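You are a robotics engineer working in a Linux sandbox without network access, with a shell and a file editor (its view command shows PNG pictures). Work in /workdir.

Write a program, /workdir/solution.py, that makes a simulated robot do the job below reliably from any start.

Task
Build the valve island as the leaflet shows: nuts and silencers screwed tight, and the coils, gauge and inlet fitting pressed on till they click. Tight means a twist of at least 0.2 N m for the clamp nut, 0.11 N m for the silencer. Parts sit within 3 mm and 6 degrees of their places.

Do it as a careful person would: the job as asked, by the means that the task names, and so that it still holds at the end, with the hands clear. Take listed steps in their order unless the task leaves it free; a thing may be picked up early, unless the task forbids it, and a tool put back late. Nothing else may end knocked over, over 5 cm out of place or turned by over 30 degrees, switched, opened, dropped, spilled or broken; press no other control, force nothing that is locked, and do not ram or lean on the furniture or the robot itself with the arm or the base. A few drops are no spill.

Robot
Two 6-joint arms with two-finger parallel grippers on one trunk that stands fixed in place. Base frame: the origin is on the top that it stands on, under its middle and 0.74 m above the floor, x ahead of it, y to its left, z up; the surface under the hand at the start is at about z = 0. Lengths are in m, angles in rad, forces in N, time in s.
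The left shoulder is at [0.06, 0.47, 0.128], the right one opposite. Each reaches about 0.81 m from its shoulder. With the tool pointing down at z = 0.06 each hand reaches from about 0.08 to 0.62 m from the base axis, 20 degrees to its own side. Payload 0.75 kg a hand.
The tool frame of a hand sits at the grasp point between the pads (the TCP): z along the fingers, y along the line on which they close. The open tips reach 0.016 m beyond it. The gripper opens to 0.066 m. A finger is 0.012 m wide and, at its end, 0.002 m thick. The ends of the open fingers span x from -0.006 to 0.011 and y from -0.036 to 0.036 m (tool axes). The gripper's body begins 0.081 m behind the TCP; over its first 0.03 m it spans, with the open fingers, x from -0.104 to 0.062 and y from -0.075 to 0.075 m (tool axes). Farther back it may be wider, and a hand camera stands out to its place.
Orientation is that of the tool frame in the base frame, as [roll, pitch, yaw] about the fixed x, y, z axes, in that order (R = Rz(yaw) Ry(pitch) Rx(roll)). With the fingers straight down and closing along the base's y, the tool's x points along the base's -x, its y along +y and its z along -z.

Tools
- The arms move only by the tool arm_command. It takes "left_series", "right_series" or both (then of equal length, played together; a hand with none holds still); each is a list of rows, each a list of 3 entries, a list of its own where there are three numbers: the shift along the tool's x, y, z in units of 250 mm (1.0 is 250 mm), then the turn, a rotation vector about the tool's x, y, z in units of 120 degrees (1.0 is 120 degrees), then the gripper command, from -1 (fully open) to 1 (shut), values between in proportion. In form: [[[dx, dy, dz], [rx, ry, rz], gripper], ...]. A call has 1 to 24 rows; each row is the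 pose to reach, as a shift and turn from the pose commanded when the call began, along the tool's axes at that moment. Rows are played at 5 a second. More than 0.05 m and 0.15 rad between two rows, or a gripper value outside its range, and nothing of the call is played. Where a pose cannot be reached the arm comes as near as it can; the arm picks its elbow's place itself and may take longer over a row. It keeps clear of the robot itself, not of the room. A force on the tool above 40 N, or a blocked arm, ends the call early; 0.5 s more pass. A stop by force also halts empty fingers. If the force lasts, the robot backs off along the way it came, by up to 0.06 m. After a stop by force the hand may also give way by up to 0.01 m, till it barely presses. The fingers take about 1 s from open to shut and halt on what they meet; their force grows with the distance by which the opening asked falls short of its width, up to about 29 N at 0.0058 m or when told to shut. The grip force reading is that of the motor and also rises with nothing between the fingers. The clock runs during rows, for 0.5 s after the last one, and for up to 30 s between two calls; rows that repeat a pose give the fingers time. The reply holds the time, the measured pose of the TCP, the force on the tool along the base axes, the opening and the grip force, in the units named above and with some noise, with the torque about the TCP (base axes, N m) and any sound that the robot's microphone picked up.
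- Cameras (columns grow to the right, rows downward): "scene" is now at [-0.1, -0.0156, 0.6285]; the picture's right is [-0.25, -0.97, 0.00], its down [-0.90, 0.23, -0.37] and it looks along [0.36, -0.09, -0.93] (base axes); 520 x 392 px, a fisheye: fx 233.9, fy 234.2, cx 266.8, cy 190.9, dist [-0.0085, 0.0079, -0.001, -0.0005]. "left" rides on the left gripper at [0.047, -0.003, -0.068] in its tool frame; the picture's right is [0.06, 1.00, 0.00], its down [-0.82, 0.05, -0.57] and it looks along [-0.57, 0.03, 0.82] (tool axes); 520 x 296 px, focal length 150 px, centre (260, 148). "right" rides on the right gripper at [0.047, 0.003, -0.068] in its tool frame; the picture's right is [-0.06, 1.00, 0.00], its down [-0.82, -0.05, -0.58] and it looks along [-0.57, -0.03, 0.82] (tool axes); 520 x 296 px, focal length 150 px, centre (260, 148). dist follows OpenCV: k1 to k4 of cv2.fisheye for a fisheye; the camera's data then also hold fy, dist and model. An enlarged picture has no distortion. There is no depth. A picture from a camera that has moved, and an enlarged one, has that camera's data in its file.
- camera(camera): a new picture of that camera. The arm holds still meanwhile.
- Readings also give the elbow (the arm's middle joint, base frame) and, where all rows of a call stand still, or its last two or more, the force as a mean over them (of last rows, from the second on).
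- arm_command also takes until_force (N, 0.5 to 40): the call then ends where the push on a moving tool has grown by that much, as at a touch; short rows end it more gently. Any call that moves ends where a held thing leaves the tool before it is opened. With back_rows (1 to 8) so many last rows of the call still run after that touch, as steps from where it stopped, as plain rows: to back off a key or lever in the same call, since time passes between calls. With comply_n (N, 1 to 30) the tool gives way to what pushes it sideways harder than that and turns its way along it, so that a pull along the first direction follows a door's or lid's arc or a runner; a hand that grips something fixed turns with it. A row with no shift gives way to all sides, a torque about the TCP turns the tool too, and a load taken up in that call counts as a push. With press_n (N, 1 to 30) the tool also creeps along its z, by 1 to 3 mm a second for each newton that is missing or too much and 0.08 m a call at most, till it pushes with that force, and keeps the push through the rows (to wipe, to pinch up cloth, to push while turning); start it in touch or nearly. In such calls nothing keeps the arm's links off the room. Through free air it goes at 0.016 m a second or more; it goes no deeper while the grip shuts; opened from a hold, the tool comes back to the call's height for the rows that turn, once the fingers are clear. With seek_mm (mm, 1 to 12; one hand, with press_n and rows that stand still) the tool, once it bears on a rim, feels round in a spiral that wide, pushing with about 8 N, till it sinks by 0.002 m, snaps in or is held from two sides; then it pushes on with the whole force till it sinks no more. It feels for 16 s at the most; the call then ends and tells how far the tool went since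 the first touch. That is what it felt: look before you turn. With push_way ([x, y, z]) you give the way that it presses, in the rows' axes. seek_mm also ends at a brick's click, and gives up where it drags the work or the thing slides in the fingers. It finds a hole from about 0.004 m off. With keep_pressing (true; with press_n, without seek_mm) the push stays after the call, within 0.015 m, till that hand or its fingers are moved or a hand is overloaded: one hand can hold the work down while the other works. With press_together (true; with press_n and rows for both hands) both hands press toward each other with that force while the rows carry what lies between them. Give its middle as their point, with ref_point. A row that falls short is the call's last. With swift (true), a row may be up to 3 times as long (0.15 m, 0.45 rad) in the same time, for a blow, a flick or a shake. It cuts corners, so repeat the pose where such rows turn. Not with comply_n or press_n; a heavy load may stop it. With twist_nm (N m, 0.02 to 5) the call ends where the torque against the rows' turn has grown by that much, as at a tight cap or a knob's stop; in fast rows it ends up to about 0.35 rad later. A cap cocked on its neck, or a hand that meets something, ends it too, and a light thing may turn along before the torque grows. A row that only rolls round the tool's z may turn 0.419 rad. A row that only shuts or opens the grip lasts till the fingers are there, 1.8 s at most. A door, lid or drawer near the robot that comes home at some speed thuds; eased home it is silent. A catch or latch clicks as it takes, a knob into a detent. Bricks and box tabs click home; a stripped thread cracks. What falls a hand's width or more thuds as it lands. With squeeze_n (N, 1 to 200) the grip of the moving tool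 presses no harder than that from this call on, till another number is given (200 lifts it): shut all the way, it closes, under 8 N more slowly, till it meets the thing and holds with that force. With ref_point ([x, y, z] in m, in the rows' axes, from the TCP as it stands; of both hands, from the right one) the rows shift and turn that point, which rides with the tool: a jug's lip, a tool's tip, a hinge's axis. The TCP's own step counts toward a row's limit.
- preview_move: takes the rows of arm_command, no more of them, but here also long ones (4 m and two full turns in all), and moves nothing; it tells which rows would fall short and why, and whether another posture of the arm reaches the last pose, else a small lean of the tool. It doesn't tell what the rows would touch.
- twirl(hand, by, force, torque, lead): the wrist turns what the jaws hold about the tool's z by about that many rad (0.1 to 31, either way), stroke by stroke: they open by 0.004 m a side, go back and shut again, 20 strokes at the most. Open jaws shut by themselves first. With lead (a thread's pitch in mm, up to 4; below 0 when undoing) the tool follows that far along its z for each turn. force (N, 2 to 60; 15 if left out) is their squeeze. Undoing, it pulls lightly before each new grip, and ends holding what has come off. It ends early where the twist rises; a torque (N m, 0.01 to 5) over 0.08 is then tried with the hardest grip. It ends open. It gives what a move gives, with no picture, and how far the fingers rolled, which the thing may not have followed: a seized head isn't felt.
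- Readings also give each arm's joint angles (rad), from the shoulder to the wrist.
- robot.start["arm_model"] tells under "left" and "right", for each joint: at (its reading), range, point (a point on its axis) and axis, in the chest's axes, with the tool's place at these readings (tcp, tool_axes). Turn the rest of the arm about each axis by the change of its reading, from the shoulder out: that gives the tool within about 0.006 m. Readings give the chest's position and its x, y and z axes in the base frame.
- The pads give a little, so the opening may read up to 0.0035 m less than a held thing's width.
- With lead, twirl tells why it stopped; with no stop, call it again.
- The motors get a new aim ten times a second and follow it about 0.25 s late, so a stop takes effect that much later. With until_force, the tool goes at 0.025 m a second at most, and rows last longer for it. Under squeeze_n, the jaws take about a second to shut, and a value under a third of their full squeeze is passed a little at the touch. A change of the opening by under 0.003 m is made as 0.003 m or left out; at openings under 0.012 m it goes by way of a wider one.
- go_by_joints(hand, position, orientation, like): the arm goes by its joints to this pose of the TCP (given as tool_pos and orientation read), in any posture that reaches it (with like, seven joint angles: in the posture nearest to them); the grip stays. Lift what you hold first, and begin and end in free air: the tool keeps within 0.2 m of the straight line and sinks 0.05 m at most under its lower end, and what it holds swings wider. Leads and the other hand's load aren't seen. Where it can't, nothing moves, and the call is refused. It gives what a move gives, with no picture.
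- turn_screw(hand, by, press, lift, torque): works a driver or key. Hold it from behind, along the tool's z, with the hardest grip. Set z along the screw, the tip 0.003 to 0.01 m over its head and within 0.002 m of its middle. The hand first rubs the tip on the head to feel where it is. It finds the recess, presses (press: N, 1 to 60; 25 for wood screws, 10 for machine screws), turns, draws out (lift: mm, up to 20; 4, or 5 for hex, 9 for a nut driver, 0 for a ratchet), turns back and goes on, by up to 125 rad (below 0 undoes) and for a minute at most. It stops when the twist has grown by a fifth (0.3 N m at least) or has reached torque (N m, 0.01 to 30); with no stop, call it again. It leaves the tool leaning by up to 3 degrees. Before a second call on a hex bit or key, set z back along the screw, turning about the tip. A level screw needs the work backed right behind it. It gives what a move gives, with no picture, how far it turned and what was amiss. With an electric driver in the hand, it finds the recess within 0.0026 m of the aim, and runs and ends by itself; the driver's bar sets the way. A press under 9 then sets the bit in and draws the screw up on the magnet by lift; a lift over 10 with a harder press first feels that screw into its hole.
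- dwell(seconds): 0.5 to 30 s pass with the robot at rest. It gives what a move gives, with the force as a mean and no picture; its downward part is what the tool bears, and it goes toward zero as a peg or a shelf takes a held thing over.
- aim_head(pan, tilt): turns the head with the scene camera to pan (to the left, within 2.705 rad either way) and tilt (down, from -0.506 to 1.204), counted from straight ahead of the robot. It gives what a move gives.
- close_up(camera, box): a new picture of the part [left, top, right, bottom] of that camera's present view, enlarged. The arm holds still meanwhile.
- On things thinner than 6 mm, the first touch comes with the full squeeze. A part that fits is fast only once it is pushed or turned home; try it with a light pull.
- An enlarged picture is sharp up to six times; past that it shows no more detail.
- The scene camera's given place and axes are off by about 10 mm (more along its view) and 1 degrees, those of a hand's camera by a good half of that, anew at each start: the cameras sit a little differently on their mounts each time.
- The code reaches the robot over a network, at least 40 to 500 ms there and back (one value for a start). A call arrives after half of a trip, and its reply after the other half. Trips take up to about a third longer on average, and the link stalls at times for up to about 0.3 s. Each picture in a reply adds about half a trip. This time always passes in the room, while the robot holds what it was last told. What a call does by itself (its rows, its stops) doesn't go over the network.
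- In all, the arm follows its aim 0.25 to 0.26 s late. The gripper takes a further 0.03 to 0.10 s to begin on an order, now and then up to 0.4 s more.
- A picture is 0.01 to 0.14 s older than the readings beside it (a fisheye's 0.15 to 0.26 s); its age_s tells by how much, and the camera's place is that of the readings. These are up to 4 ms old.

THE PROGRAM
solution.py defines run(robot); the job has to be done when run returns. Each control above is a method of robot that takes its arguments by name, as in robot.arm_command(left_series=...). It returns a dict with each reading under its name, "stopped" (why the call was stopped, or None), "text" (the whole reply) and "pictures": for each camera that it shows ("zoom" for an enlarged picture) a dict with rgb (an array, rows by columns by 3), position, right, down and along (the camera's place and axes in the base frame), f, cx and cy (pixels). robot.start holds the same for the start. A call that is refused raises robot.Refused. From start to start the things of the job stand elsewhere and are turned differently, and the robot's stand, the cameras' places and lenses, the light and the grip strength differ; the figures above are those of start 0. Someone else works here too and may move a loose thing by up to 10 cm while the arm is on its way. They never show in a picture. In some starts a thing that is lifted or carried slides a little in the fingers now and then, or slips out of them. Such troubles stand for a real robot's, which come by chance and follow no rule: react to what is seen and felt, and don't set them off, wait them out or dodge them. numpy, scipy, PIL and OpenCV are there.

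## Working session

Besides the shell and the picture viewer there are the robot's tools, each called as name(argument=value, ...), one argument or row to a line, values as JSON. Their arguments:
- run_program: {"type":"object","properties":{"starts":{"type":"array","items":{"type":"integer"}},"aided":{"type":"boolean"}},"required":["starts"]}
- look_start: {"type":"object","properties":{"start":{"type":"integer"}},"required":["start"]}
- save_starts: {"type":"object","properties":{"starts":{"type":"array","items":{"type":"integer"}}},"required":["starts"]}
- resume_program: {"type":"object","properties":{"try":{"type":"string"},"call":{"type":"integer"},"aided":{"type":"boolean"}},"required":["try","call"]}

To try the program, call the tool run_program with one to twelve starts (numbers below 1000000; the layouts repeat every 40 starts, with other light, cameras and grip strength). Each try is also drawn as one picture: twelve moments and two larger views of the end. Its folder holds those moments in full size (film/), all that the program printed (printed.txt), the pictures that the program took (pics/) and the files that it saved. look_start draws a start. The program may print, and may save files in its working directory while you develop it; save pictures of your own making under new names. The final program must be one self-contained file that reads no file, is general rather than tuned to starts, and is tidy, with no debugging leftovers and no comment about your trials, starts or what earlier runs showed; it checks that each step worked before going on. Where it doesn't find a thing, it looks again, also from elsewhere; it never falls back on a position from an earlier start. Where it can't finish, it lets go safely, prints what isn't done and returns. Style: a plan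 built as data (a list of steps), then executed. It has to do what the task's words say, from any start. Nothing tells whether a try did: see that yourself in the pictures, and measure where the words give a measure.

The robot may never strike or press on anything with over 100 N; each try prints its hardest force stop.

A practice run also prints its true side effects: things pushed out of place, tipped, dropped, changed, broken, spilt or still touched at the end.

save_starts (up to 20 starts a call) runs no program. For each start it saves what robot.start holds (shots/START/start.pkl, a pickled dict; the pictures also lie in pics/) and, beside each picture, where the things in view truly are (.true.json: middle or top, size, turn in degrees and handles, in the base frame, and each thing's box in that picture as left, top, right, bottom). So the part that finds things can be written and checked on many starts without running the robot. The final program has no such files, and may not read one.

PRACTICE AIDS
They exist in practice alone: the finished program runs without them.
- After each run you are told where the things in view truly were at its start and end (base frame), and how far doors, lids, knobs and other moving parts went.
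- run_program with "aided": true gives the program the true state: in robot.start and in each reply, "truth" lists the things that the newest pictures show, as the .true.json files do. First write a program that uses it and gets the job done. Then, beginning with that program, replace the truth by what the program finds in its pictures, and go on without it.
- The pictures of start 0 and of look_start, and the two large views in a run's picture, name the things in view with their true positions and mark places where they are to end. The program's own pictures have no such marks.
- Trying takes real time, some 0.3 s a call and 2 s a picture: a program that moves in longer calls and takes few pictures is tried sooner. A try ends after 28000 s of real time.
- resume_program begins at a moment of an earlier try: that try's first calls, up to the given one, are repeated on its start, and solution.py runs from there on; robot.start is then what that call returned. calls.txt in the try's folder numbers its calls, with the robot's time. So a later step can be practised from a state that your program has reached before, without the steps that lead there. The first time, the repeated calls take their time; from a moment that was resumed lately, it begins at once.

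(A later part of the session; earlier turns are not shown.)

```bash
cd /workdir; cat src/50_bench.py
```

```text
# ---------------------------------------------------------------- the bench as it is believed to be

SHOULDERS = {"left": np.array([0.06, 0.47, 0.128]), "right": np.array([0.06, -0.47, 0.128])}
FROM_ABOVE = np.array([[0.0, -1, 0], [-1, 0, 0], [0, 0, -1]])
PLAN_CORNER, PLAN_SIZE = np.array([0.76, 0.78]), (1560, 880)
LEAST_SCORE = 0.5


def robot_shape():
    feet = Shape(8).round(53, 0, 12, BLACK).round(42, 12, 60, BLACK)
    for shoulder in SHOULDERS.values():
        feet.round(106, 0, 3, BLACK, shoulder[:2] / MM).round(66, 3, 165, BLACK, shoulder[:2] / MM)
        feet.box((110, 110), 0, 70, BLACK, shoulder[:2] / MM - (130, 0))
    return Shape.union([(feet, np.eye(4)), (Shape(8).round(26, 50, 520, BLACK), spin(-14 * DEG, EY))])


ROBOT = robot_shape()
STRAY = Shape(4).round(10, 0, 20, BLACK)


def plan_view(views):
    """Pictures from one place, joined as seen from straight above with a millimetre per pixel on the bench."""
    eye = views[0].eye
    centre = (PLAN_CORNER - eye[:2])[::-1] / MM
    rgb = np.full((*PLAN_SIZE[::-1], 3), np.nan, np.float32)
    for view in views:
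        inner = View(view.rgb[2:-2, 2:-2], view.f, view.centre - 2, view.T)
        tile = inner.turned(FROM_ABOVE, eye[2] / MM, centre, PLAN_SIZE).rgb
        rgb = np.where(np.isnan(rgb), tile, rgb)
    return View(rgb, eye[2] / MM, centre, pose(FROM_ABOVE, eye))


def silhouette(view, pieces, T=np.eye(4), grow=0):
    """The pixels that convex pieces cover."""
    mask = np.zeros(view.rgb.shape[:2], np.uint8)
    for corners in pieces:
        uv = view.project(apply(T, corners))
        uv = uv[(np.abs(uv) < 9e3).all(1)]
        if len(uv) > 2:
            hull = cv2.convexHull(np.rint(uv).astype(np.int32))
            cv2.fillConvexPoly(mask, hull, 1)
            if grow:
                cv2.polylines(mask, [hull], True, 1, 2 * grow)
    return mask > 0


def bench_top(plan):
    """The pixels within the outline of the bench's teal top, and those of them that show something else."""
    red, blue, light = chroma(plan.rgb)
    teal, top = (red < -0.19) & (np.abs(blue) < 0.16), np.zeros(light.shape, np.uint8)
    patches = blobs(opened(teal & (light > 45), 9), 1500)
    if patches:
        cv2.fillConvexPoly(top, cv2.convexHull(np.vstack(patches).astype(np.int32)), 1)
        teal &= light > 0.45 * np.median(light[teal])
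    top = (cv2.erode(top, np.ones((7, 7))) > 0) & np.isfinite(light)
    return top, top & ~teal


def blobs(mask, least):
    """The connected patches of a mask as arrays of pixels, largest first."""
    count, labels, stats, _ = cv2.connectedComponentsWithStats(mask.astype(np.uint8))
    patches = []
    for i in sorted(range(1, count), key=lambda i: -stats[i, 4]):
        x, y, w, h, area = stats[i]
        if area >= least:
            patches.append(np.argwhere(labels[y:y + h, x:x + w] == i)[:, ::-1] + (x, y))
    return patches


def opened(mask, width):
    return cv2.morphologyEx(mask.astype(np.uint8), cv2.MORPH_OPEN, np.ones((width, width), np.uint8)) > 0


def closed(mask, width):
    return cv2.morphologyEx(mask.astype(np.uint8), cv2.MORPH_CLOSE, np.ones((width, width), np.uint8)) > 0


def levelled(T, height):
    return pose(rot(EZ * np.arctan2(T[1, 0], T[0, 0])), (T[0, 3], T[1, 3], height))


class Bench:
    """Fixtures and parts; the holder, the rack and installed parts are kept in the manifold's frame."""

    def __init__(self):
        self.manifold = self.holder = self.rack = None
        self.leaflet = Shape()
        self.loose, self.installed = [], []
        self.refuted = []       # (kind, place) where a close look showed no such part
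        self.strays = []        # places of things that were noticed but not recognised

    def fixtures(self):
        return [(MANIFOLD, self.manifold), (HOLDER, self.manifold @ self.holder), (RACK, self.manifold @ self.rack)]

    def members(self, without=None):
        """Everything but the robot's arms, as (shape, pose) pairs."""
        return (self.fixtures() + [(ROBOT, np.eye(4)), (self.leaflet, np.eye(4))]
                + [(STRAY, shift(*place)) for place in self.strays]
                + [(p.kind.shape, p.T) for p in self.loose if p is not without]
                + [(p.kind.shape, self.manifold @ p.T) for p in self.installed if p is not without])

    def solids(self, near, reach, without=None, skip=None):
        """The pieces that may hide something near a point."""
        solids = np.concatenate([moved_solids(s.solid, T) for s, T in self.members(without) if s is not skip])
        return solids[(solids[..., :3] @ near - solids[..., 3]).max(1) < reach]

    def cloud(self, without=None):
        return np.vstack([apply(T, shape.cloud) for shape, T in self.members(without)])

    def missing(self):
        """How many parts of each kind are not accounted for."""
        return {kind: sum(step.kind is kind and not step.again for step in PLAN) - sum(p.kind is kind for p in self.installed + self.loose)
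                for kind in KINDS.values()}

    def take_back(self, step):
        """Books the part on a step's seat as one that is to be worked on."""
        part = min(self.installed, key=lambda p: gap(p.T, step.T)[0])
        self.installed.remove(part)
        self.loose.append(Part(part.kind, self.manifold @ part.T, fast=True))
        return self.loose[-1]

    def island(self):
        """The manifold with what is installed on it, as one shape."""
        return Shape.union([(MANIFOLD, np.eye(4))] + [(p.kind.shape, p.T) for p in self.installed])

    def floors(self, place_at):
        """The heights of the tops that a thing may rest on; place_at tells where it is if it is at a given height."""
        tops, heights = self.fixtures() + [(p.kind.shape, self.manifold @ p.T) for p in self.installed if p.kind.turns <= 2], {0.0}
        for shape, T in tops:
            height = apply(T, shape.pieces[0])[:, 2].max()
            if distance_to(shape.solid[:1], apply(inv(T), [place_at(height + 8 * MM) - EZ * 12 * MM]))[0] < 8 * MM:
                heights.add(round(height, 3))
        return sorted(heights, reverse=True)

    def floors_for(self, part):
        """The heights that a part may rest at, with the believed one first unless that is in the air."""
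        floors, believed = self.floors(lambda z: np.r_[part.middle[:2], z]), part.kind.lowest(part.T)
        return [believed] * bool(believed < floors[0] + 0.025) + [floor for floor in floors if abs(floor - believed) > 5 * MM]

    def find_fixtures(self, plan):
        """Finds the manifold with the seal rack and the holder beside it; returns its pose as the camera has it."""
        steel, fits = closed(plan.paints[STEEL] > 0.5, 3), []
        for patch in blobs(opened(steel, 29), 9000) + blobs(opened(steel, 9), 9000):
            middle, size, angle = cv2.minAreaRect(patch.astype(np.float32))
            if 250 < max(size) < 450 and 50 < min(size) < 170:
                yaw = -np.pi / 2 - angle * DEG + np.pi / 2 * (size[0] < size[1])
                spot = plan.hit(middle, MANIFOLD_TOP * MM)
                for half in (0, np.pi):
                    poses = [pose(rot(EZ * (yaw + half + k * DEG)), spot) for k in range(-9, 10)]
                    fit = locate([plan], MANIFOLD, np.zeros(3), poses, 0.05, 2 * MM, 3 * ON_SUPPORT, finest=1.2)
                    seals = silhouette(plan, [cuboid((-0.45, -0.18), (-0.08, 0.08), (0,))], fit.T)
                    fits.append((fit.score + 0.1 * ramp((plan.paints[GREEN][seals] > 0.5).sum(), 500, 2000), fit.T))
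        if not fits or max(score for score, _ in fits) < LEAST_SCORE:
            return None
        T = max(fits, key=lambda item: item[0])[1]
        for name, shape, side, top in (("holder", HOLDER, 1, HOLDER_TOP), ("rack", RACK, -1, RACK_TOP)):
            guess = T @ shift(side * 0.315, -0.02, (top - MANIFOLD_TOP) * MM)
            fit = locate([plan], shape, np.zeros(3), [guess], 0.06, 2 * MM, 4 * ON_SUPPORT, finest=1.2)
            moved = norm((fit.T - guess)[:2, 3]) > 0.02 and abs((fit.T - guess)[2, 3]) < 6 * MM and fit.score > LEAST_SCORE + 0.1
            setattr(self, name, inv(T) @ (fit.T if moved else guess))
        self.manifold = np.eye(4)
        whole = Shape.union(self.fixtures())
        seen = refine([plan], whole, T, (10, 7, 5, 3, 2, 1.2), [0.02] * 3 + [1.5 * DEG] * 2 + [1], pivot=np.zeros(3)).T
        self.manifold = levelled(seen, MANIFOLD_TOP * MM)
        return seen

    def find_leaflet(self, plan):
        """The leaflet leans back from its foot; it counts as a wall that is somewhat steeper."""
        pale = closed(plan.paints[STEEL] * (plan.rgb[..., 1] > 110) > 0.5, 5)
        pale = opened(pale, 7) & bench_top(plan)[0] & ~silhouette(plan, MANIFOLD.pieces, self.manifold, 10)
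        for patch in blobs(pale, 10000)[:1]:
            hull = cv2.approxPolyDP(cv2.convexHull(patch.astype(np.int32)), 8, True)[:, 0]
            corners = np.array([plan.hit(pixel, 0) for pixel in hull])
            sides = [(a, b) for a, b in zip(corners, np.roll(corners, -1, 0)) if norm(b - a) > 0.2]
            if sides:
                a, b = min(sides, key=lambda side: norm(side[0] + side[1]))
                back = unit(np.cross(b - a, EZ))
                back *= np.sign(back @ a)
                up = np.cos(15 * DEG) * EZ + np.sin(15 * DEG) * back
                wall = Shape(10).box((max(norm(b - a) / MM, 430), 10), 0, 320, STEEL, (0, 4))
                self.leaflet = Shape.union([(wall, pose(np.c_[np.cross(back, EZ), np.cross(up, np.cross(back, EZ)), up], (a + b) / 2))])

    def find_parts(self, plan, view, covered=()):
        """Adds the missing parts that a picture shows; returns where it shows other things that lie about.

        plan is the picture as seen from above; covered holds convex pieces that block the view.
        """
        top, other = bench_top(plan)
        furniture = ROBOT.pieces + self.leaflet.pieces + list(covered)
        free, clear = (top & ~silhouette(plan, furniture, grow=grow) for grow in (3, 16))
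        for part in self.loose + [Part(p.kind, self.manifold @ p.T) for p in self.installed]:
            free &= ~silhouette(plan, part.kind.shape.pieces, part.T, 3)
        plain = ~silhouette(plan, Shape.union(self.fixtures()).pieces, grow=2)
        deck = silhouette(plan, [cuboid((-0.153, 0.153), (-0.032, 0.032), (0,))], self.manifold)
        things = (other & plain) | (plan.paints[:BLACK] > 0.5).any(0) | opened(deck & (plan.paints[BLACK] > 0.7), 13)
        tried = []
        for stage in range(4):
            wanted, candidates = self.missing(), []
            leftovers = [patch.mean(0) for patch in lumps(things & free & clear)]
            for kind in (k for k in KINDS.values() if wanted[k] > 0):
                for pixel in seeds((plan.paints[kind.paint] > 0.5) & things & free, kind) if stage < 2 else leftovers:
                    if not any(k is kind and again == (stage == 3) and norm(pixel - p) < 5 for k, p, again in tried):
                        tried.append((kind, pixel, stage == 3))
                        candidates += self.guesses(view, kind, view.project(plan.hit(pixel, 0)), tumbled=stage == 3)
            while candidates:
                merits = [merit_of(plan, part, things & free, plain & free) if wanted[part.kind] > 0 else 0 for part in candidates]
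                part = candidates[np.argmax(merits)]
                if max(merits) < LEAST_SCORE - 0.06 * (stage > 1):
                    break
                self.loose.append(part)
                wanted[part.kind] -= 1
                free &= ~silhouette(plan, part.kind.shape.pieces, part.T, 3)
                candidates = [p for p, merit in zip(candidates, merits) if merit > 0.3 and p is not part]
        return [plan.hit(patch.mean(0), 0.01) * (1, 1, 0) for patch in lumps(things & free & clear)]

    def guesses(self, view, kind, pixel, tumbled):
        """The best fits of a part at a pixel, one for each support that it may lie on."""
        parts = []
        for floor in self.floors(functools.partial(view.hit, pixel)):
            blockers = self.solids(view.hit(pixel, floor), 0.07 + kind.radius)
            search = locate_tumbled if tumbled else locate_resting
            fit = search([view], kind, pixel, floor, max(0.45 * kind.radius, 0.018), blockers, 1.2)
            sight = apply(fit.T, kind.centre) - view.eye
            T = shift(*(sight * (floor - kind.lowest(fit.T)) / sight[2])) @ fit.T
            buried = (distance_to(blockers, apply(T, kind.cloud[::7]) + EZ * 3 * MM) < -2 * MM).mean() > 0.15
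            if not buried and not any(k is kind and norm(apply(T, kind.centre) - place) < 0.012 for k, place in self.refuted):
                parts.append(Part(kind, T, fit.score))
        return parts


def merit_of(plan, part, things, plain):
    """A fit's score, corrected by how well the part's outline matches what lies on the bench."""
    uv = plan.project(apply(part.T, part.kind.corners))
    (left, top), (right, bottom) = np.clip([uv.min(0) - 8, uv.max(0) + 8], 0, plan.size).astype(int)
    window = np.s_[top:bottom, left:right]
    if part.score < 0.3 or min(right - left, bottom - top) < 12:
        return 0.0
    crop = View(plan.rgb[window], plan.f, plan.centre - (left, top), plan.T)
    inside, near = (silhouette(crop, part.kind.shape.pieces, part.T, grow) for grow in (0, 5))
    common = (inside & things[window]).sum()
    if common < 0.3 * inside.sum() + 1:
        return 0.0
    skin = visible(part.kind.shape, part.T, plan)[1]
    x, y = np.clip(np.rint(plan.project(apply(part.T, skin[:, :3]))), 0, plan.size - 1).astype(int).T
    agreement = np.average(things[y, x] | ~plain[y, x], weights=skin[:, 3]) * common / (near & things[window]).sum()
    return part.score + 0.4 * (agreement - 0.75) + 0.04 * np.log(part.kind.radius / 0.025)


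def lumps(mask):
    """The patches of a mask that are about the size of a part."""
    return [patch for patch in blobs(opened(mask, 6), 110) if len(patch) < 5000][:12]


def seeds(mask, kind):
    """Pixels around which a part of this kind may lie, from the patches of its colour."""
    mask = opened(closed(mask, 3), 2 if kind.area < 200 else 4)
    pixels = []
    for patch in blobs(mask, 0.25 * kind.area):
        length = max(cv2.minAreaRect(patch.astype(np.float32))[1]) * MM
        if len(patch) > 12 * kind.area or length < 0.4 * kind.radius * (kind.area > 200):
            continue
        groups = [patch]
        if length > 3 * kind.radius:
            along = (patch - patch.mean(0)) @ np.linalg.svd(patch - patch.mean(0), full_matrices=False)[2][0]
            groups = np.array_split(patch[np.argsort(along)], 2)
        pixels += [group.mean(0) for group in groups]
    return pixels[:14]
```

```bash
cd /workdir; cat src/30_parts.py; cat src/20_shapes.py | head -130
```

```text
# ---------------------------------------------------------------- the things of the job
# The manifold's frame: x to the right as seen from its label, y to the rear, origin on its top face.

STATIONS = (-60, -20, 20, 60)
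STUDS = ((-92, -14), (92, -14))
REAR_PORTS = ((-138, 18), (138, 18))
FRONT_PORTS = ((-138, -19), (138, -19))
HOLDER_HOLES = ((-75, 4.9), (-25, 4.9), (25, 4.15), (75, 4.15))
MANIFOLD_TOP, RACK_TOP, HOLDER_TOP = 32, 14, 18


def manifold_shape():
    s = Shape(4).box((311.4, 69.3), -26, 0, STEEL).box((348, 70), -MANIFOLD_TOP, -26, BLACK)
    s.edge[s.edge[:, 2] < -MM, 12] = 0      # its lower edges lie in shadow
    for rear, front, stud in zip(REAR_PORTS, FRONT_PORTS, STUDS):
        s.disc(5.5, 0, STEEL, rear).disc(4.7, 0, STEEL, front).round(2.8, 0, 61, STEEL, stud)
    for x in STATIONS:
        for y in (-10, 0, 10):
            s.disc(2.5, 0, BLACK, (x, y))
        for y in (-21, 21):
            s.round(2.9, 0, 16.5, STEEL, (x, y), rims=(True, False)).round(2.9, 16.5, 18, STEEL, (x, y), 2.2, (False, True))
    return s


def holder_shape():
    s = Shape(4).box((196, 36.4), -HOLDER_TOP, 0, BLACK)
    for x, radius in HOLDER_HOLES:
        s.disc(radius, 0, BLACK, (x, 0))
    return with_tabs(s, 29, -HOLDER_TOP)


def rack_shape():
    return with_tabs(Shape(4).box((178, 42), -RACK_TOP, 0, BLACK), 32, -RACK_TOP)


def with_tabs(shape, y, z):
    for side in (-1, 1):
        shape.box((22, 22), z, z + 3, STEEL, (0, side * y)).round(5, z + 3, z + 7, STEEL, (0, side * y))
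    return shape


def valve_shape(paint):
    return (Shape(2.5).box((23.5, 57), 0, 31.9, paint).round(4.4, 32, 53.4, BRASS, (0, 15), rims=(True, False))
            .round(4.4, 53.4, 55, BRASS, (0, 15), tip=3, rims=(False, True)))


def plate_shape(size, height, paint, holes, step):
    s = Shape(step).box(size, 0, height, paint)
    for at, radius in holes:
        s.disc(radius, height, BLACK, at).disc(radius, 0, BLACK, at, -EZ)
    return s


def seal_shape():
    holes = [((0, y), 2.7) for y in (-10, 0, 10)] + [((0, y), 3.4) for y in (-21, 21)]
    return plate_shape((24, 56), 6, GREEN, holes, 2.2)


def bar_shape():
    s = plate_shape((207.4, 17.7), 10, STEEL, [((x, 0), 3.75) for x, _ in STUDS], 2.2)
    s.edge[np.abs(s.edge[:, 3]) < 0.999, 12] *= 3       # only its ends and holes tell where it is along its length
    return s


def coil_shape():
    return (Shape().box((22.3, 22.3), 0, 25.2, BLACK).round(7.6, 25.2, 25.8, STEEL, rims=(False, True))
            .disc(4.7, 25.8, BLACK).disc(4.8, 0, BLACK, up=-EZ))


def nut_shape():
    return (Shape().round(8, 0, 5, BRASS, rims=(True, False)).polygon(12, 13, 5, 15, BRASS)
            .disc(3.25, 15, BLACK).disc(3.25, 0, BLACK, up=-EZ))


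def gauge_shape():
    return (Shape(rolls=True).round(3.8, 0, 12, STEEL, rims=(True, False)).round(6.6, 12, 20.7, BRASS, rims=(True, False))
            .round(16, 20.7, 35.1, BLACK).round(14.15, 35.1, 36.1, STEEL, rims=(False, True)).disc(1.55, 36.8, BLACK))


def fitting_shape():
    return (Shape(1.5, rolls=True).round(3.85, 0, 11, STEEL, rims=(True, False)).polygon(6, 8.5, 11, 19.4, STEEL)
            .round(7.16, 19.4, 29.5, STEEL, rims=(False, False)).round(7.3, 29.5, 33.2, BLUE).disc(4, 33.2, BLACK))


def silencer_shape():
    return (Shape(1.8, rolls=True).round(3.95, 0, 2.8, BRASS, rims=(True, False))
            .round(4.6, 2.8, 8, BRASS, rims=(False, False)).polygon(6, 11, 8, 16, BRASS)
            .round(9, 16, 44.1, SINTER, rims=(False, False)).round(9, 44.1, 47.5, SINTER, tip=7, rims=(False, True))
            .disc(9.1, 16, SINTER))


def pinches(points, axes, width, depths, cost=0.0, slants=range(0, 360, 15)):
    """Ways to hold a part: a point of it between the pads, the closing axis, the width, the point's z in the tool."""
    return [(np.array(point) * MM, axis, width * MM, depth * MM, cost + 0.1 * i + 0.25 * k, np.multiply(slants, DEG))
            for i, point in enumerate(points) for axis in axes for k, depth in enumerate(depths)]


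@dataclass(eq=False)
class Kind:
    """A sort of part. Its frame has z up as it is installed, and the origin under its middle."""
    name: str
    shape: Shape
    paint: int          # the colour by which it is first noticed
    rests: list         # directions of its own that may point down when it lies still; the usual one first
    holds: list
    turns: int = 1      # it looks the same after this share of a turn about z
    flips: bool = False  # it is the same upside down
    dial: bool = False  # its needle, which points along x, tells how it is turned
    eyelets: tuple = ()  # the holes of a long part

    def __post_init__(self):
        self.cloud = self.shape.cloud
        self.corners = self.cloud[ConvexHull(self.cloud).vertices]
        self.centre = EZ * self.cloud[:, 2].max() / 2
        self.radius = np.linalg.norm(self.corners - self.centre, axis=1).max()
        self.area = self.shape.skin[self.shape.skin[:, 7] == self.paint, 6].sum() / 6
        flips = [np.eye(4)] + [pose(rot(EX * np.pi), 2 * self.centre)] * self.flips
        self.symmetries = [spin(2 * np.pi * k / self.turns) @ F for F in flips for k in range(1 if self.dial else self.turns)]

    def resting(self, down, yaw, spot):
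        """Its pose when it rests with that direction down and its middle over the spot."""
        down = unit(np.asarray(down, float))
        R = rot(EZ * yaw) @ (rot(EX * np.pi) if down[2] > 0.999 else swing(down, -EZ))
        height = ((self.corners - self.centre) @ down).max()
        return pose(R, np.asarray(spot) + EZ * height - R @ self.centre)

    def lowest(self, T):
        """The height of what it rests on; the corners of a hexagon on a round body do not count."""
        return apply(T, self.corners)[:, 2].min() + 1.2 * MM * (self.turns == 6 and abs(T[2, 2]) < 0.5)

    def nearest(self, T, to):
        """Of the poses that look like T, the one turned least from another."""
        return max((T @ S for S in self.symmetries), key=lambda U: np.trace(U[:3, :3].T @ to[:3, :3]))


ALL_ROUND, ABOUT_X = circle(12)[:6], circle(24)[[0, 1, -1]]
VALVE_RESTS = [-EZ, EX, -EX, EY, -EY, (0, -0.49, 0.87)]
VALVE_HOLDS = (pinches([(0, y, 22) for y in (0, 7, -7, 14)], [EX], 24, (4, 11))
               + pinches([(0, 0, 22)], [EY], 58, (4, 11), 1.5) + pinches([(0, -12, 16)], [EZ], 32, (7, 11), 1.0))
KINDS = {k.name: k for k in (
    Kind("blue valve", valve_shape(BLUE), BLUE, VALVE_RESTS, VALVE_HOLDS),
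    Kind("red valve", valve_shape(RED), RED, VALVE_RESTS, VALVE_HOLDS),
    Kind("silver valve", valve_shape(STEEL), STEEL, VALVE_RESTS, VALVE_HOLDS),
    Kind("seal plate", seal_shape(), GREEN, [-EZ, EX],
         pinches([(0, y, 3) for y in (0, 8, -8, 15, -15)], [EX], 24, (13.2, 14.5)) + pinches([(0, 0, 3)], [EY], 56, (13.2,), 1.5)
         + pinches([(0, 0, 3)], [EZ], 6, (7,), 1.0), 2, True),
    Kind("clamp bar", bar_shape(), STEEL, [-EZ, EY],
         pinches([(x, 0, 5) for x in (0, 12, -12)], [EY], 18, (12.6, 14))
         + pinches([(x, 0, 5) for x in (38, -38)], [EY], 18, (12.6, 14), 1.5) + pinches([(0, 0, 5)], [EZ], 10, (9,), 1.0),
         2, True, eyelets=tuple((x * MM, 0, 5 * MM) for x, _ in STUDS)),
    Kind("clamp nut", nut_shape(), BRASS, [-EZ, EZ, circle(12, np.pi / 12)[0]],
         pinches([(0, 0, 10)], circle(12, np.pi / 12)[:6], 25.1, (11.5, 13)), 12),
    Kind("coil", coil_shape(), BLACK, [-EZ, EZ, EX], pinches([(0, 0, 17), (0, 0, 9)], [EX, EY], 22.5, (7.5, 11)), 4),
    Kind("silencer", silencer_shape(), SINTER, [EY, EZ],
         pinches([(0, 0, 33), (0, 0, 24)], ALL_ROUND, 18, (4, 8, 11)) + pinches([(0, 0, 12)], ABOUT_X, 20, (9, 11), 2)
         + pinches([(0, 0, 33), (0, 0, 24)], ABOUT_X[1:], 18, (11,), 1) + pinches([(0, 0, 1.5)], [EX], 9, (9,), 4)
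         + pinches([(0, 0, 23.7)], [EZ], 47.5, (11,), 6), 6),
    Kind("gauge", gauge_shape(), BLACK, [-EZ, EZ, EY, (0, 0.85, -0.52)],
         pinches([(0, 0, 28)], ALL_ROUND, 32, (6, 10)) + pinches([(0, 0, 28)], circle(36)[:18], 32, (11, 14), 0.3, [0])
         + pinches([(0, 0, 18)], [EZ], 36, (11,), 6), 24, dial=True),
    Kind("inlet fitting", fitting_shape(), BLUE, [EY, -EZ, EZ],
         pinches([(0, 0, 26)], ALL_ROUND, 14, (7, 10, 12)) + pinches([(0, 0, 26)], ABOUT_X[1:], 14, (12,), 1)
         + pinches([(0, 0, 26)], circle(24)[:12], 14, (9, 12), 0.2, [0])
         + pinches([(0, 0, 4)], [EX], 7.8, (10.5,), 4) + pinches([(0, 0, 16.6)], [EZ], 33, (11.5,), 6), 6),
)}
MANIFOLD, HOLDER, RACK = manifold_shape(), holder_shape(), rack_shape()


@dataclass(eq=False)
class Part:
    """One real part and where it is believed to be."""
    kind: Kind
    T: np.ndarray
    score: float = 1.0
    fast: bool = False      # it is fast on the manifold, so that it cannot be lifted
    turned: float = 0.0     # how far it has been screwed on

    @property
    def middle(self):
        return apply(self.T, self.kind.centre)


@dataclass(frozen=True)
class Step:
    """A part to install: its seat on the manifold (mm), the way it slides to it, and how it is made fast."""
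    part: str
    seat: tuple
    slide: float
    finish: str = "lay"     # "lay", "press" or "screw"
    yaw: float = 0.0
    torque: float = 0.0     # the least twist that counts as tight
    thread: float = 0.0     # the share of the slide that it has to be screwed
    in_port: bool = False   # it can stand in its port while the hand takes a new hold
    turns: float = np.inf   # it is screwed on no farther than this for now
    again: bool = False     # it is on its seat from an earlier step

    @property
    def kind(self):
        return KINDS[self.part]

    @property
    def T(self):
        return shift(*np.multiply(self.seat, MM)) @ spin(self.yaw * DEG)


LEFT_NUT, RIGHT_NUT = (Step("clamp nut", (*stud, 48), 13, "screw", torque=0.2, thread=6.5) for stud in STUDS)
PLAN = (
    [Step("silencer", (*port, -8), 8, "screw", torque=0.11, thread=7, in_port=True) for port in REAR_PORTS]
    + [Step("seal plate", (x, 0, 0), 18) for x in STATIONS]
    + [Step(f"{colour} valve", (x, 0, 6), 12) for colour, x in zip(("blue", "red", "blue", "silver"), STATIONS)]
    + [Step("clamp bar", (0, -14, 38), 23)]
    + [replace(LEFT_NUT, turns=5.3), RIGHT_NUT, replace(LEFT_NUT, again=True)]     # one tight nut alone would tilt the bar
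    + [Step("coil", (x, 15, 38), 23, "press") for x in STATIONS]
    + [Step("gauge", (*FRONT_PORTS[0], -12), 12, "press", yaw=225, in_port=True),
       Step("inlet fitting", (*FRONT_PORTS[1], -11), 11, "press", yaw=90)]
)

# ---------------------------------------------------------------- shapes

BLUE, RED, BRASS, SINTER, GREEN, BLACK, STEEL = range(7)
FACES = 14


def circle(n, start=0.0):
    a = start + np.arange(n) * 2 * np.pi / n
    return np.c_[np.cos(a), np.sin(a), np.zeros(n)]


def ball(centre, radius):
    return centre + np.vstack([np.eye(3), -np.eye(3), circle(4, np.pi / 4)]) * radius


def table_of(*columns):
    """Rows made of the first array and further vectors or numbers, repeated as needed."""
    n = len(columns[0])
    return np.hstack([np.broadcast_to(c, (n, np.shape(c)[-1] if np.ndim(c) else 1)) for c in columns])


class Shape:
    """A body of convex pieces, described in millimetres and kept in metres.

    edge:  point, direction, the two face normals, weight, paint
    rod:   point on the axis of a round piece, axis, radius, taper, weight, paint
    skin:  point, normal, area, paint
    solid: the half-spaces of each piece
    pieces: the corners of each piece
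    """

    def __init__(self, step=2.0, rolls=False):
        self.step, self.rolls = step, rolls     # one that rolls may lie at any turn about its z
        self.edge, self.rod, self.skin = np.zeros((0, 14)), np.zeros((0, 10)), np.zeros((0, 8))
        self.solid, self.pieces = np.zeros((0, FACES, 4)), []

    def spread(self, length, least=1):
        n = max(least, int(length / self.step + 0.44))
        return (np.arange(n)[:, None] + 0.5) / n

    def add_edge(self, points, direction, a, b, length, paint):
        rows = table_of(points * MM, direction, a, b, length / len(points), paint)
        self.edge = np.vstack([self.edge, rows])

    def add_skin(self, points, normal, area, paint):
        if len(points):
            self.skin = np.vstack([self.skin, table_of(points * MM, normal, area / len(points), paint)])

    def add_solid(self, normals, offsets, corners):
        self.pieces.append(np.vstack(corners) * MM)
        planes = np.c_[normals, np.asarray(offsets) * MM]
        self.solid = np.concatenate([self.solid, planes[None, np.arange(FACES) % len(planes)]])

    def line(self, a, b, na, nb, paint):
        a, b = np.asarray(a, float), np.asarray(b, float)
        self.add_edge(a + (b - a) * self.spread(norm(b - a), 2), unit(b - a), na, nb, norm(b - a), paint)
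        return self

    def lids(self, corners, normals, offsets, z0, z1, paint):
        low, size = corners.min(0), np.ptp(corners, axis=0)
        x, y = np.meshgrid(low[0] + size[0] * self.spread(size[0], 2), low[1] + size[1] * self.spread(size[1], 2))
        grid = np.c_[x.ravel(), y.ravel(), np.zeros(x.size)]
        inside = (grid @ normals.T <= offsets).all(1)
        for z, up in ((z0, -EZ), (z1, EZ)):
            self.add_skin(grid[inside] + EZ * z, up, size[0] * size[1] * inside.mean(), paint)

    def prism(self, corners, z0, z1, paint):
        sides = np.roll(corners, -1, 0) - corners
        normals = unit(np.cross(sides, EZ))
        offsets = (normals * corners).sum(1)
        for i, (a, side, n) in enumerate(zip(corners, sides, normals)):
            self.line(a + EZ * z1, a + side + EZ * z1, n, EZ, paint)
            self.line(a + EZ * z0, a + side + EZ * z0, n, -EZ, paint)
            self.line(a + EZ * z0, a + EZ * z1, n, normals[i - 1], paint)
            wall = (a + side * self.spread(norm(side)))[:, None] + EZ * (z0 + (z1 - z0) * self.spread(z1 - z0))
            self.add_skin(wall.reshape(-1, 3), n, norm(side) * (z1 - z0), paint)
        self.lids(corners, normals, offsets, z0, z1, paint)
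        self.add_solid(np.vstack([normals, EZ, -EZ]), np.r_[offsets, z1, -z0], [corners + EZ * z0, corners + EZ * z1])
        return self

    def box(self, size, z0, z1, paint, at=(0, 0)):
        corners = np.array([[-1, -1], [1, -1], [1, 1], [-1, 1]]) * size / 2 + at
        return self.prism(np.c_[corners, np.zeros(4)], z0, z1, paint)

    def polygon(self, sides, radius, z0, z1, paint):
        return self.prism(circle(sides) * radius, z0, z1, paint)

    def ring(self, centre, radius, up, paint, rim=False):
        out = circle(len(self.spread(2 * np.pi * radius, 8)))
        self.add_edge(centre + out * radius, np.cross(EZ, out), up, out if rim else up, 2 * np.pi * radius, paint)

    def round(self, radius, z0, z1, paint, at=(0, 0), tip=None, rims=(True, True)):
        """A cylinder or, with the radius of its tip, a cone."""
        tip = radius if tip is None else tip
        centre, t = np.array([*at, 0.0]), self.spread(z1 - z0)
        for shown, z, r, up in zip(rims, (z0, z1), (radius, tip), (-EZ, EZ)):
            if shown:
                self.ring(centre + EZ * z, r, up, paint, rim=True)
        if tip < radius and not rims[0]:
            out = circle(len(self.spread(2 * np.pi * radius, 8)))
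            slope = unit(out + EZ * (radius - tip) / (z1 - z0))
            self.add_edge(centre + EZ * z0 + out * radius, np.cross(EZ, out), slope, out, 2 * np.pi * radius, paint)
        spine, radii = centre + EZ * (z0 + (z1 - z0) * t), radius + (tip - radius) * t
        rows = table_of(spine * MM, EZ, radii * MM, (tip - radius) / (z1 - z0), (z1 - z0) / len(t), paint)
        self.rod = np.vstack([self.rod, rows])
        out = circle(len(self.spread(2 * np.pi * radius, 6)))
        wall = (spine[:, None] + radii[:, None] * out).reshape(-1, 3)
        self.add_skin(wall, np.tile(out, (len(t), 1)), np.pi * (radius + tip) * (z1 - z0), paint)
        out = circle(12)
        offsets = out @ centre + 0.96 * min(radius, tip)
        self.lids(centre + out * min(radius, tip), out, offsets, z0, z1, paint)
        ends = [centre + out * radius + EZ * z0, centre + out * tip + EZ * z1]
        self.add_solid(np.vstack([out, EZ, -EZ]), np.r_[offsets, z1, -z0], ends)
        return self

    def disc(self, radius, z, paint, at=(0, 0), up=EZ):
        """A round mark or hole in a flat face."""
        centre = np.array([*at, z], float)
        self.ring(centre, radius, up, paint)
        self.skin[(np.linalg.norm(self.skin[:, :3] / MM - centre, axis=1) < radius) & (self.skin[:, 3:6] @ up > 0.9), 7] = paint
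        return self

    def hull(self, corners):
        """A piece that only hides and collides."""
        planes = np.unique(ConvexHull(corners).equations.round(5), axis=0)
        self.add_solid(planes[:, :3], -planes[:, 3], [corners])
        return self

    @staticmethod
```

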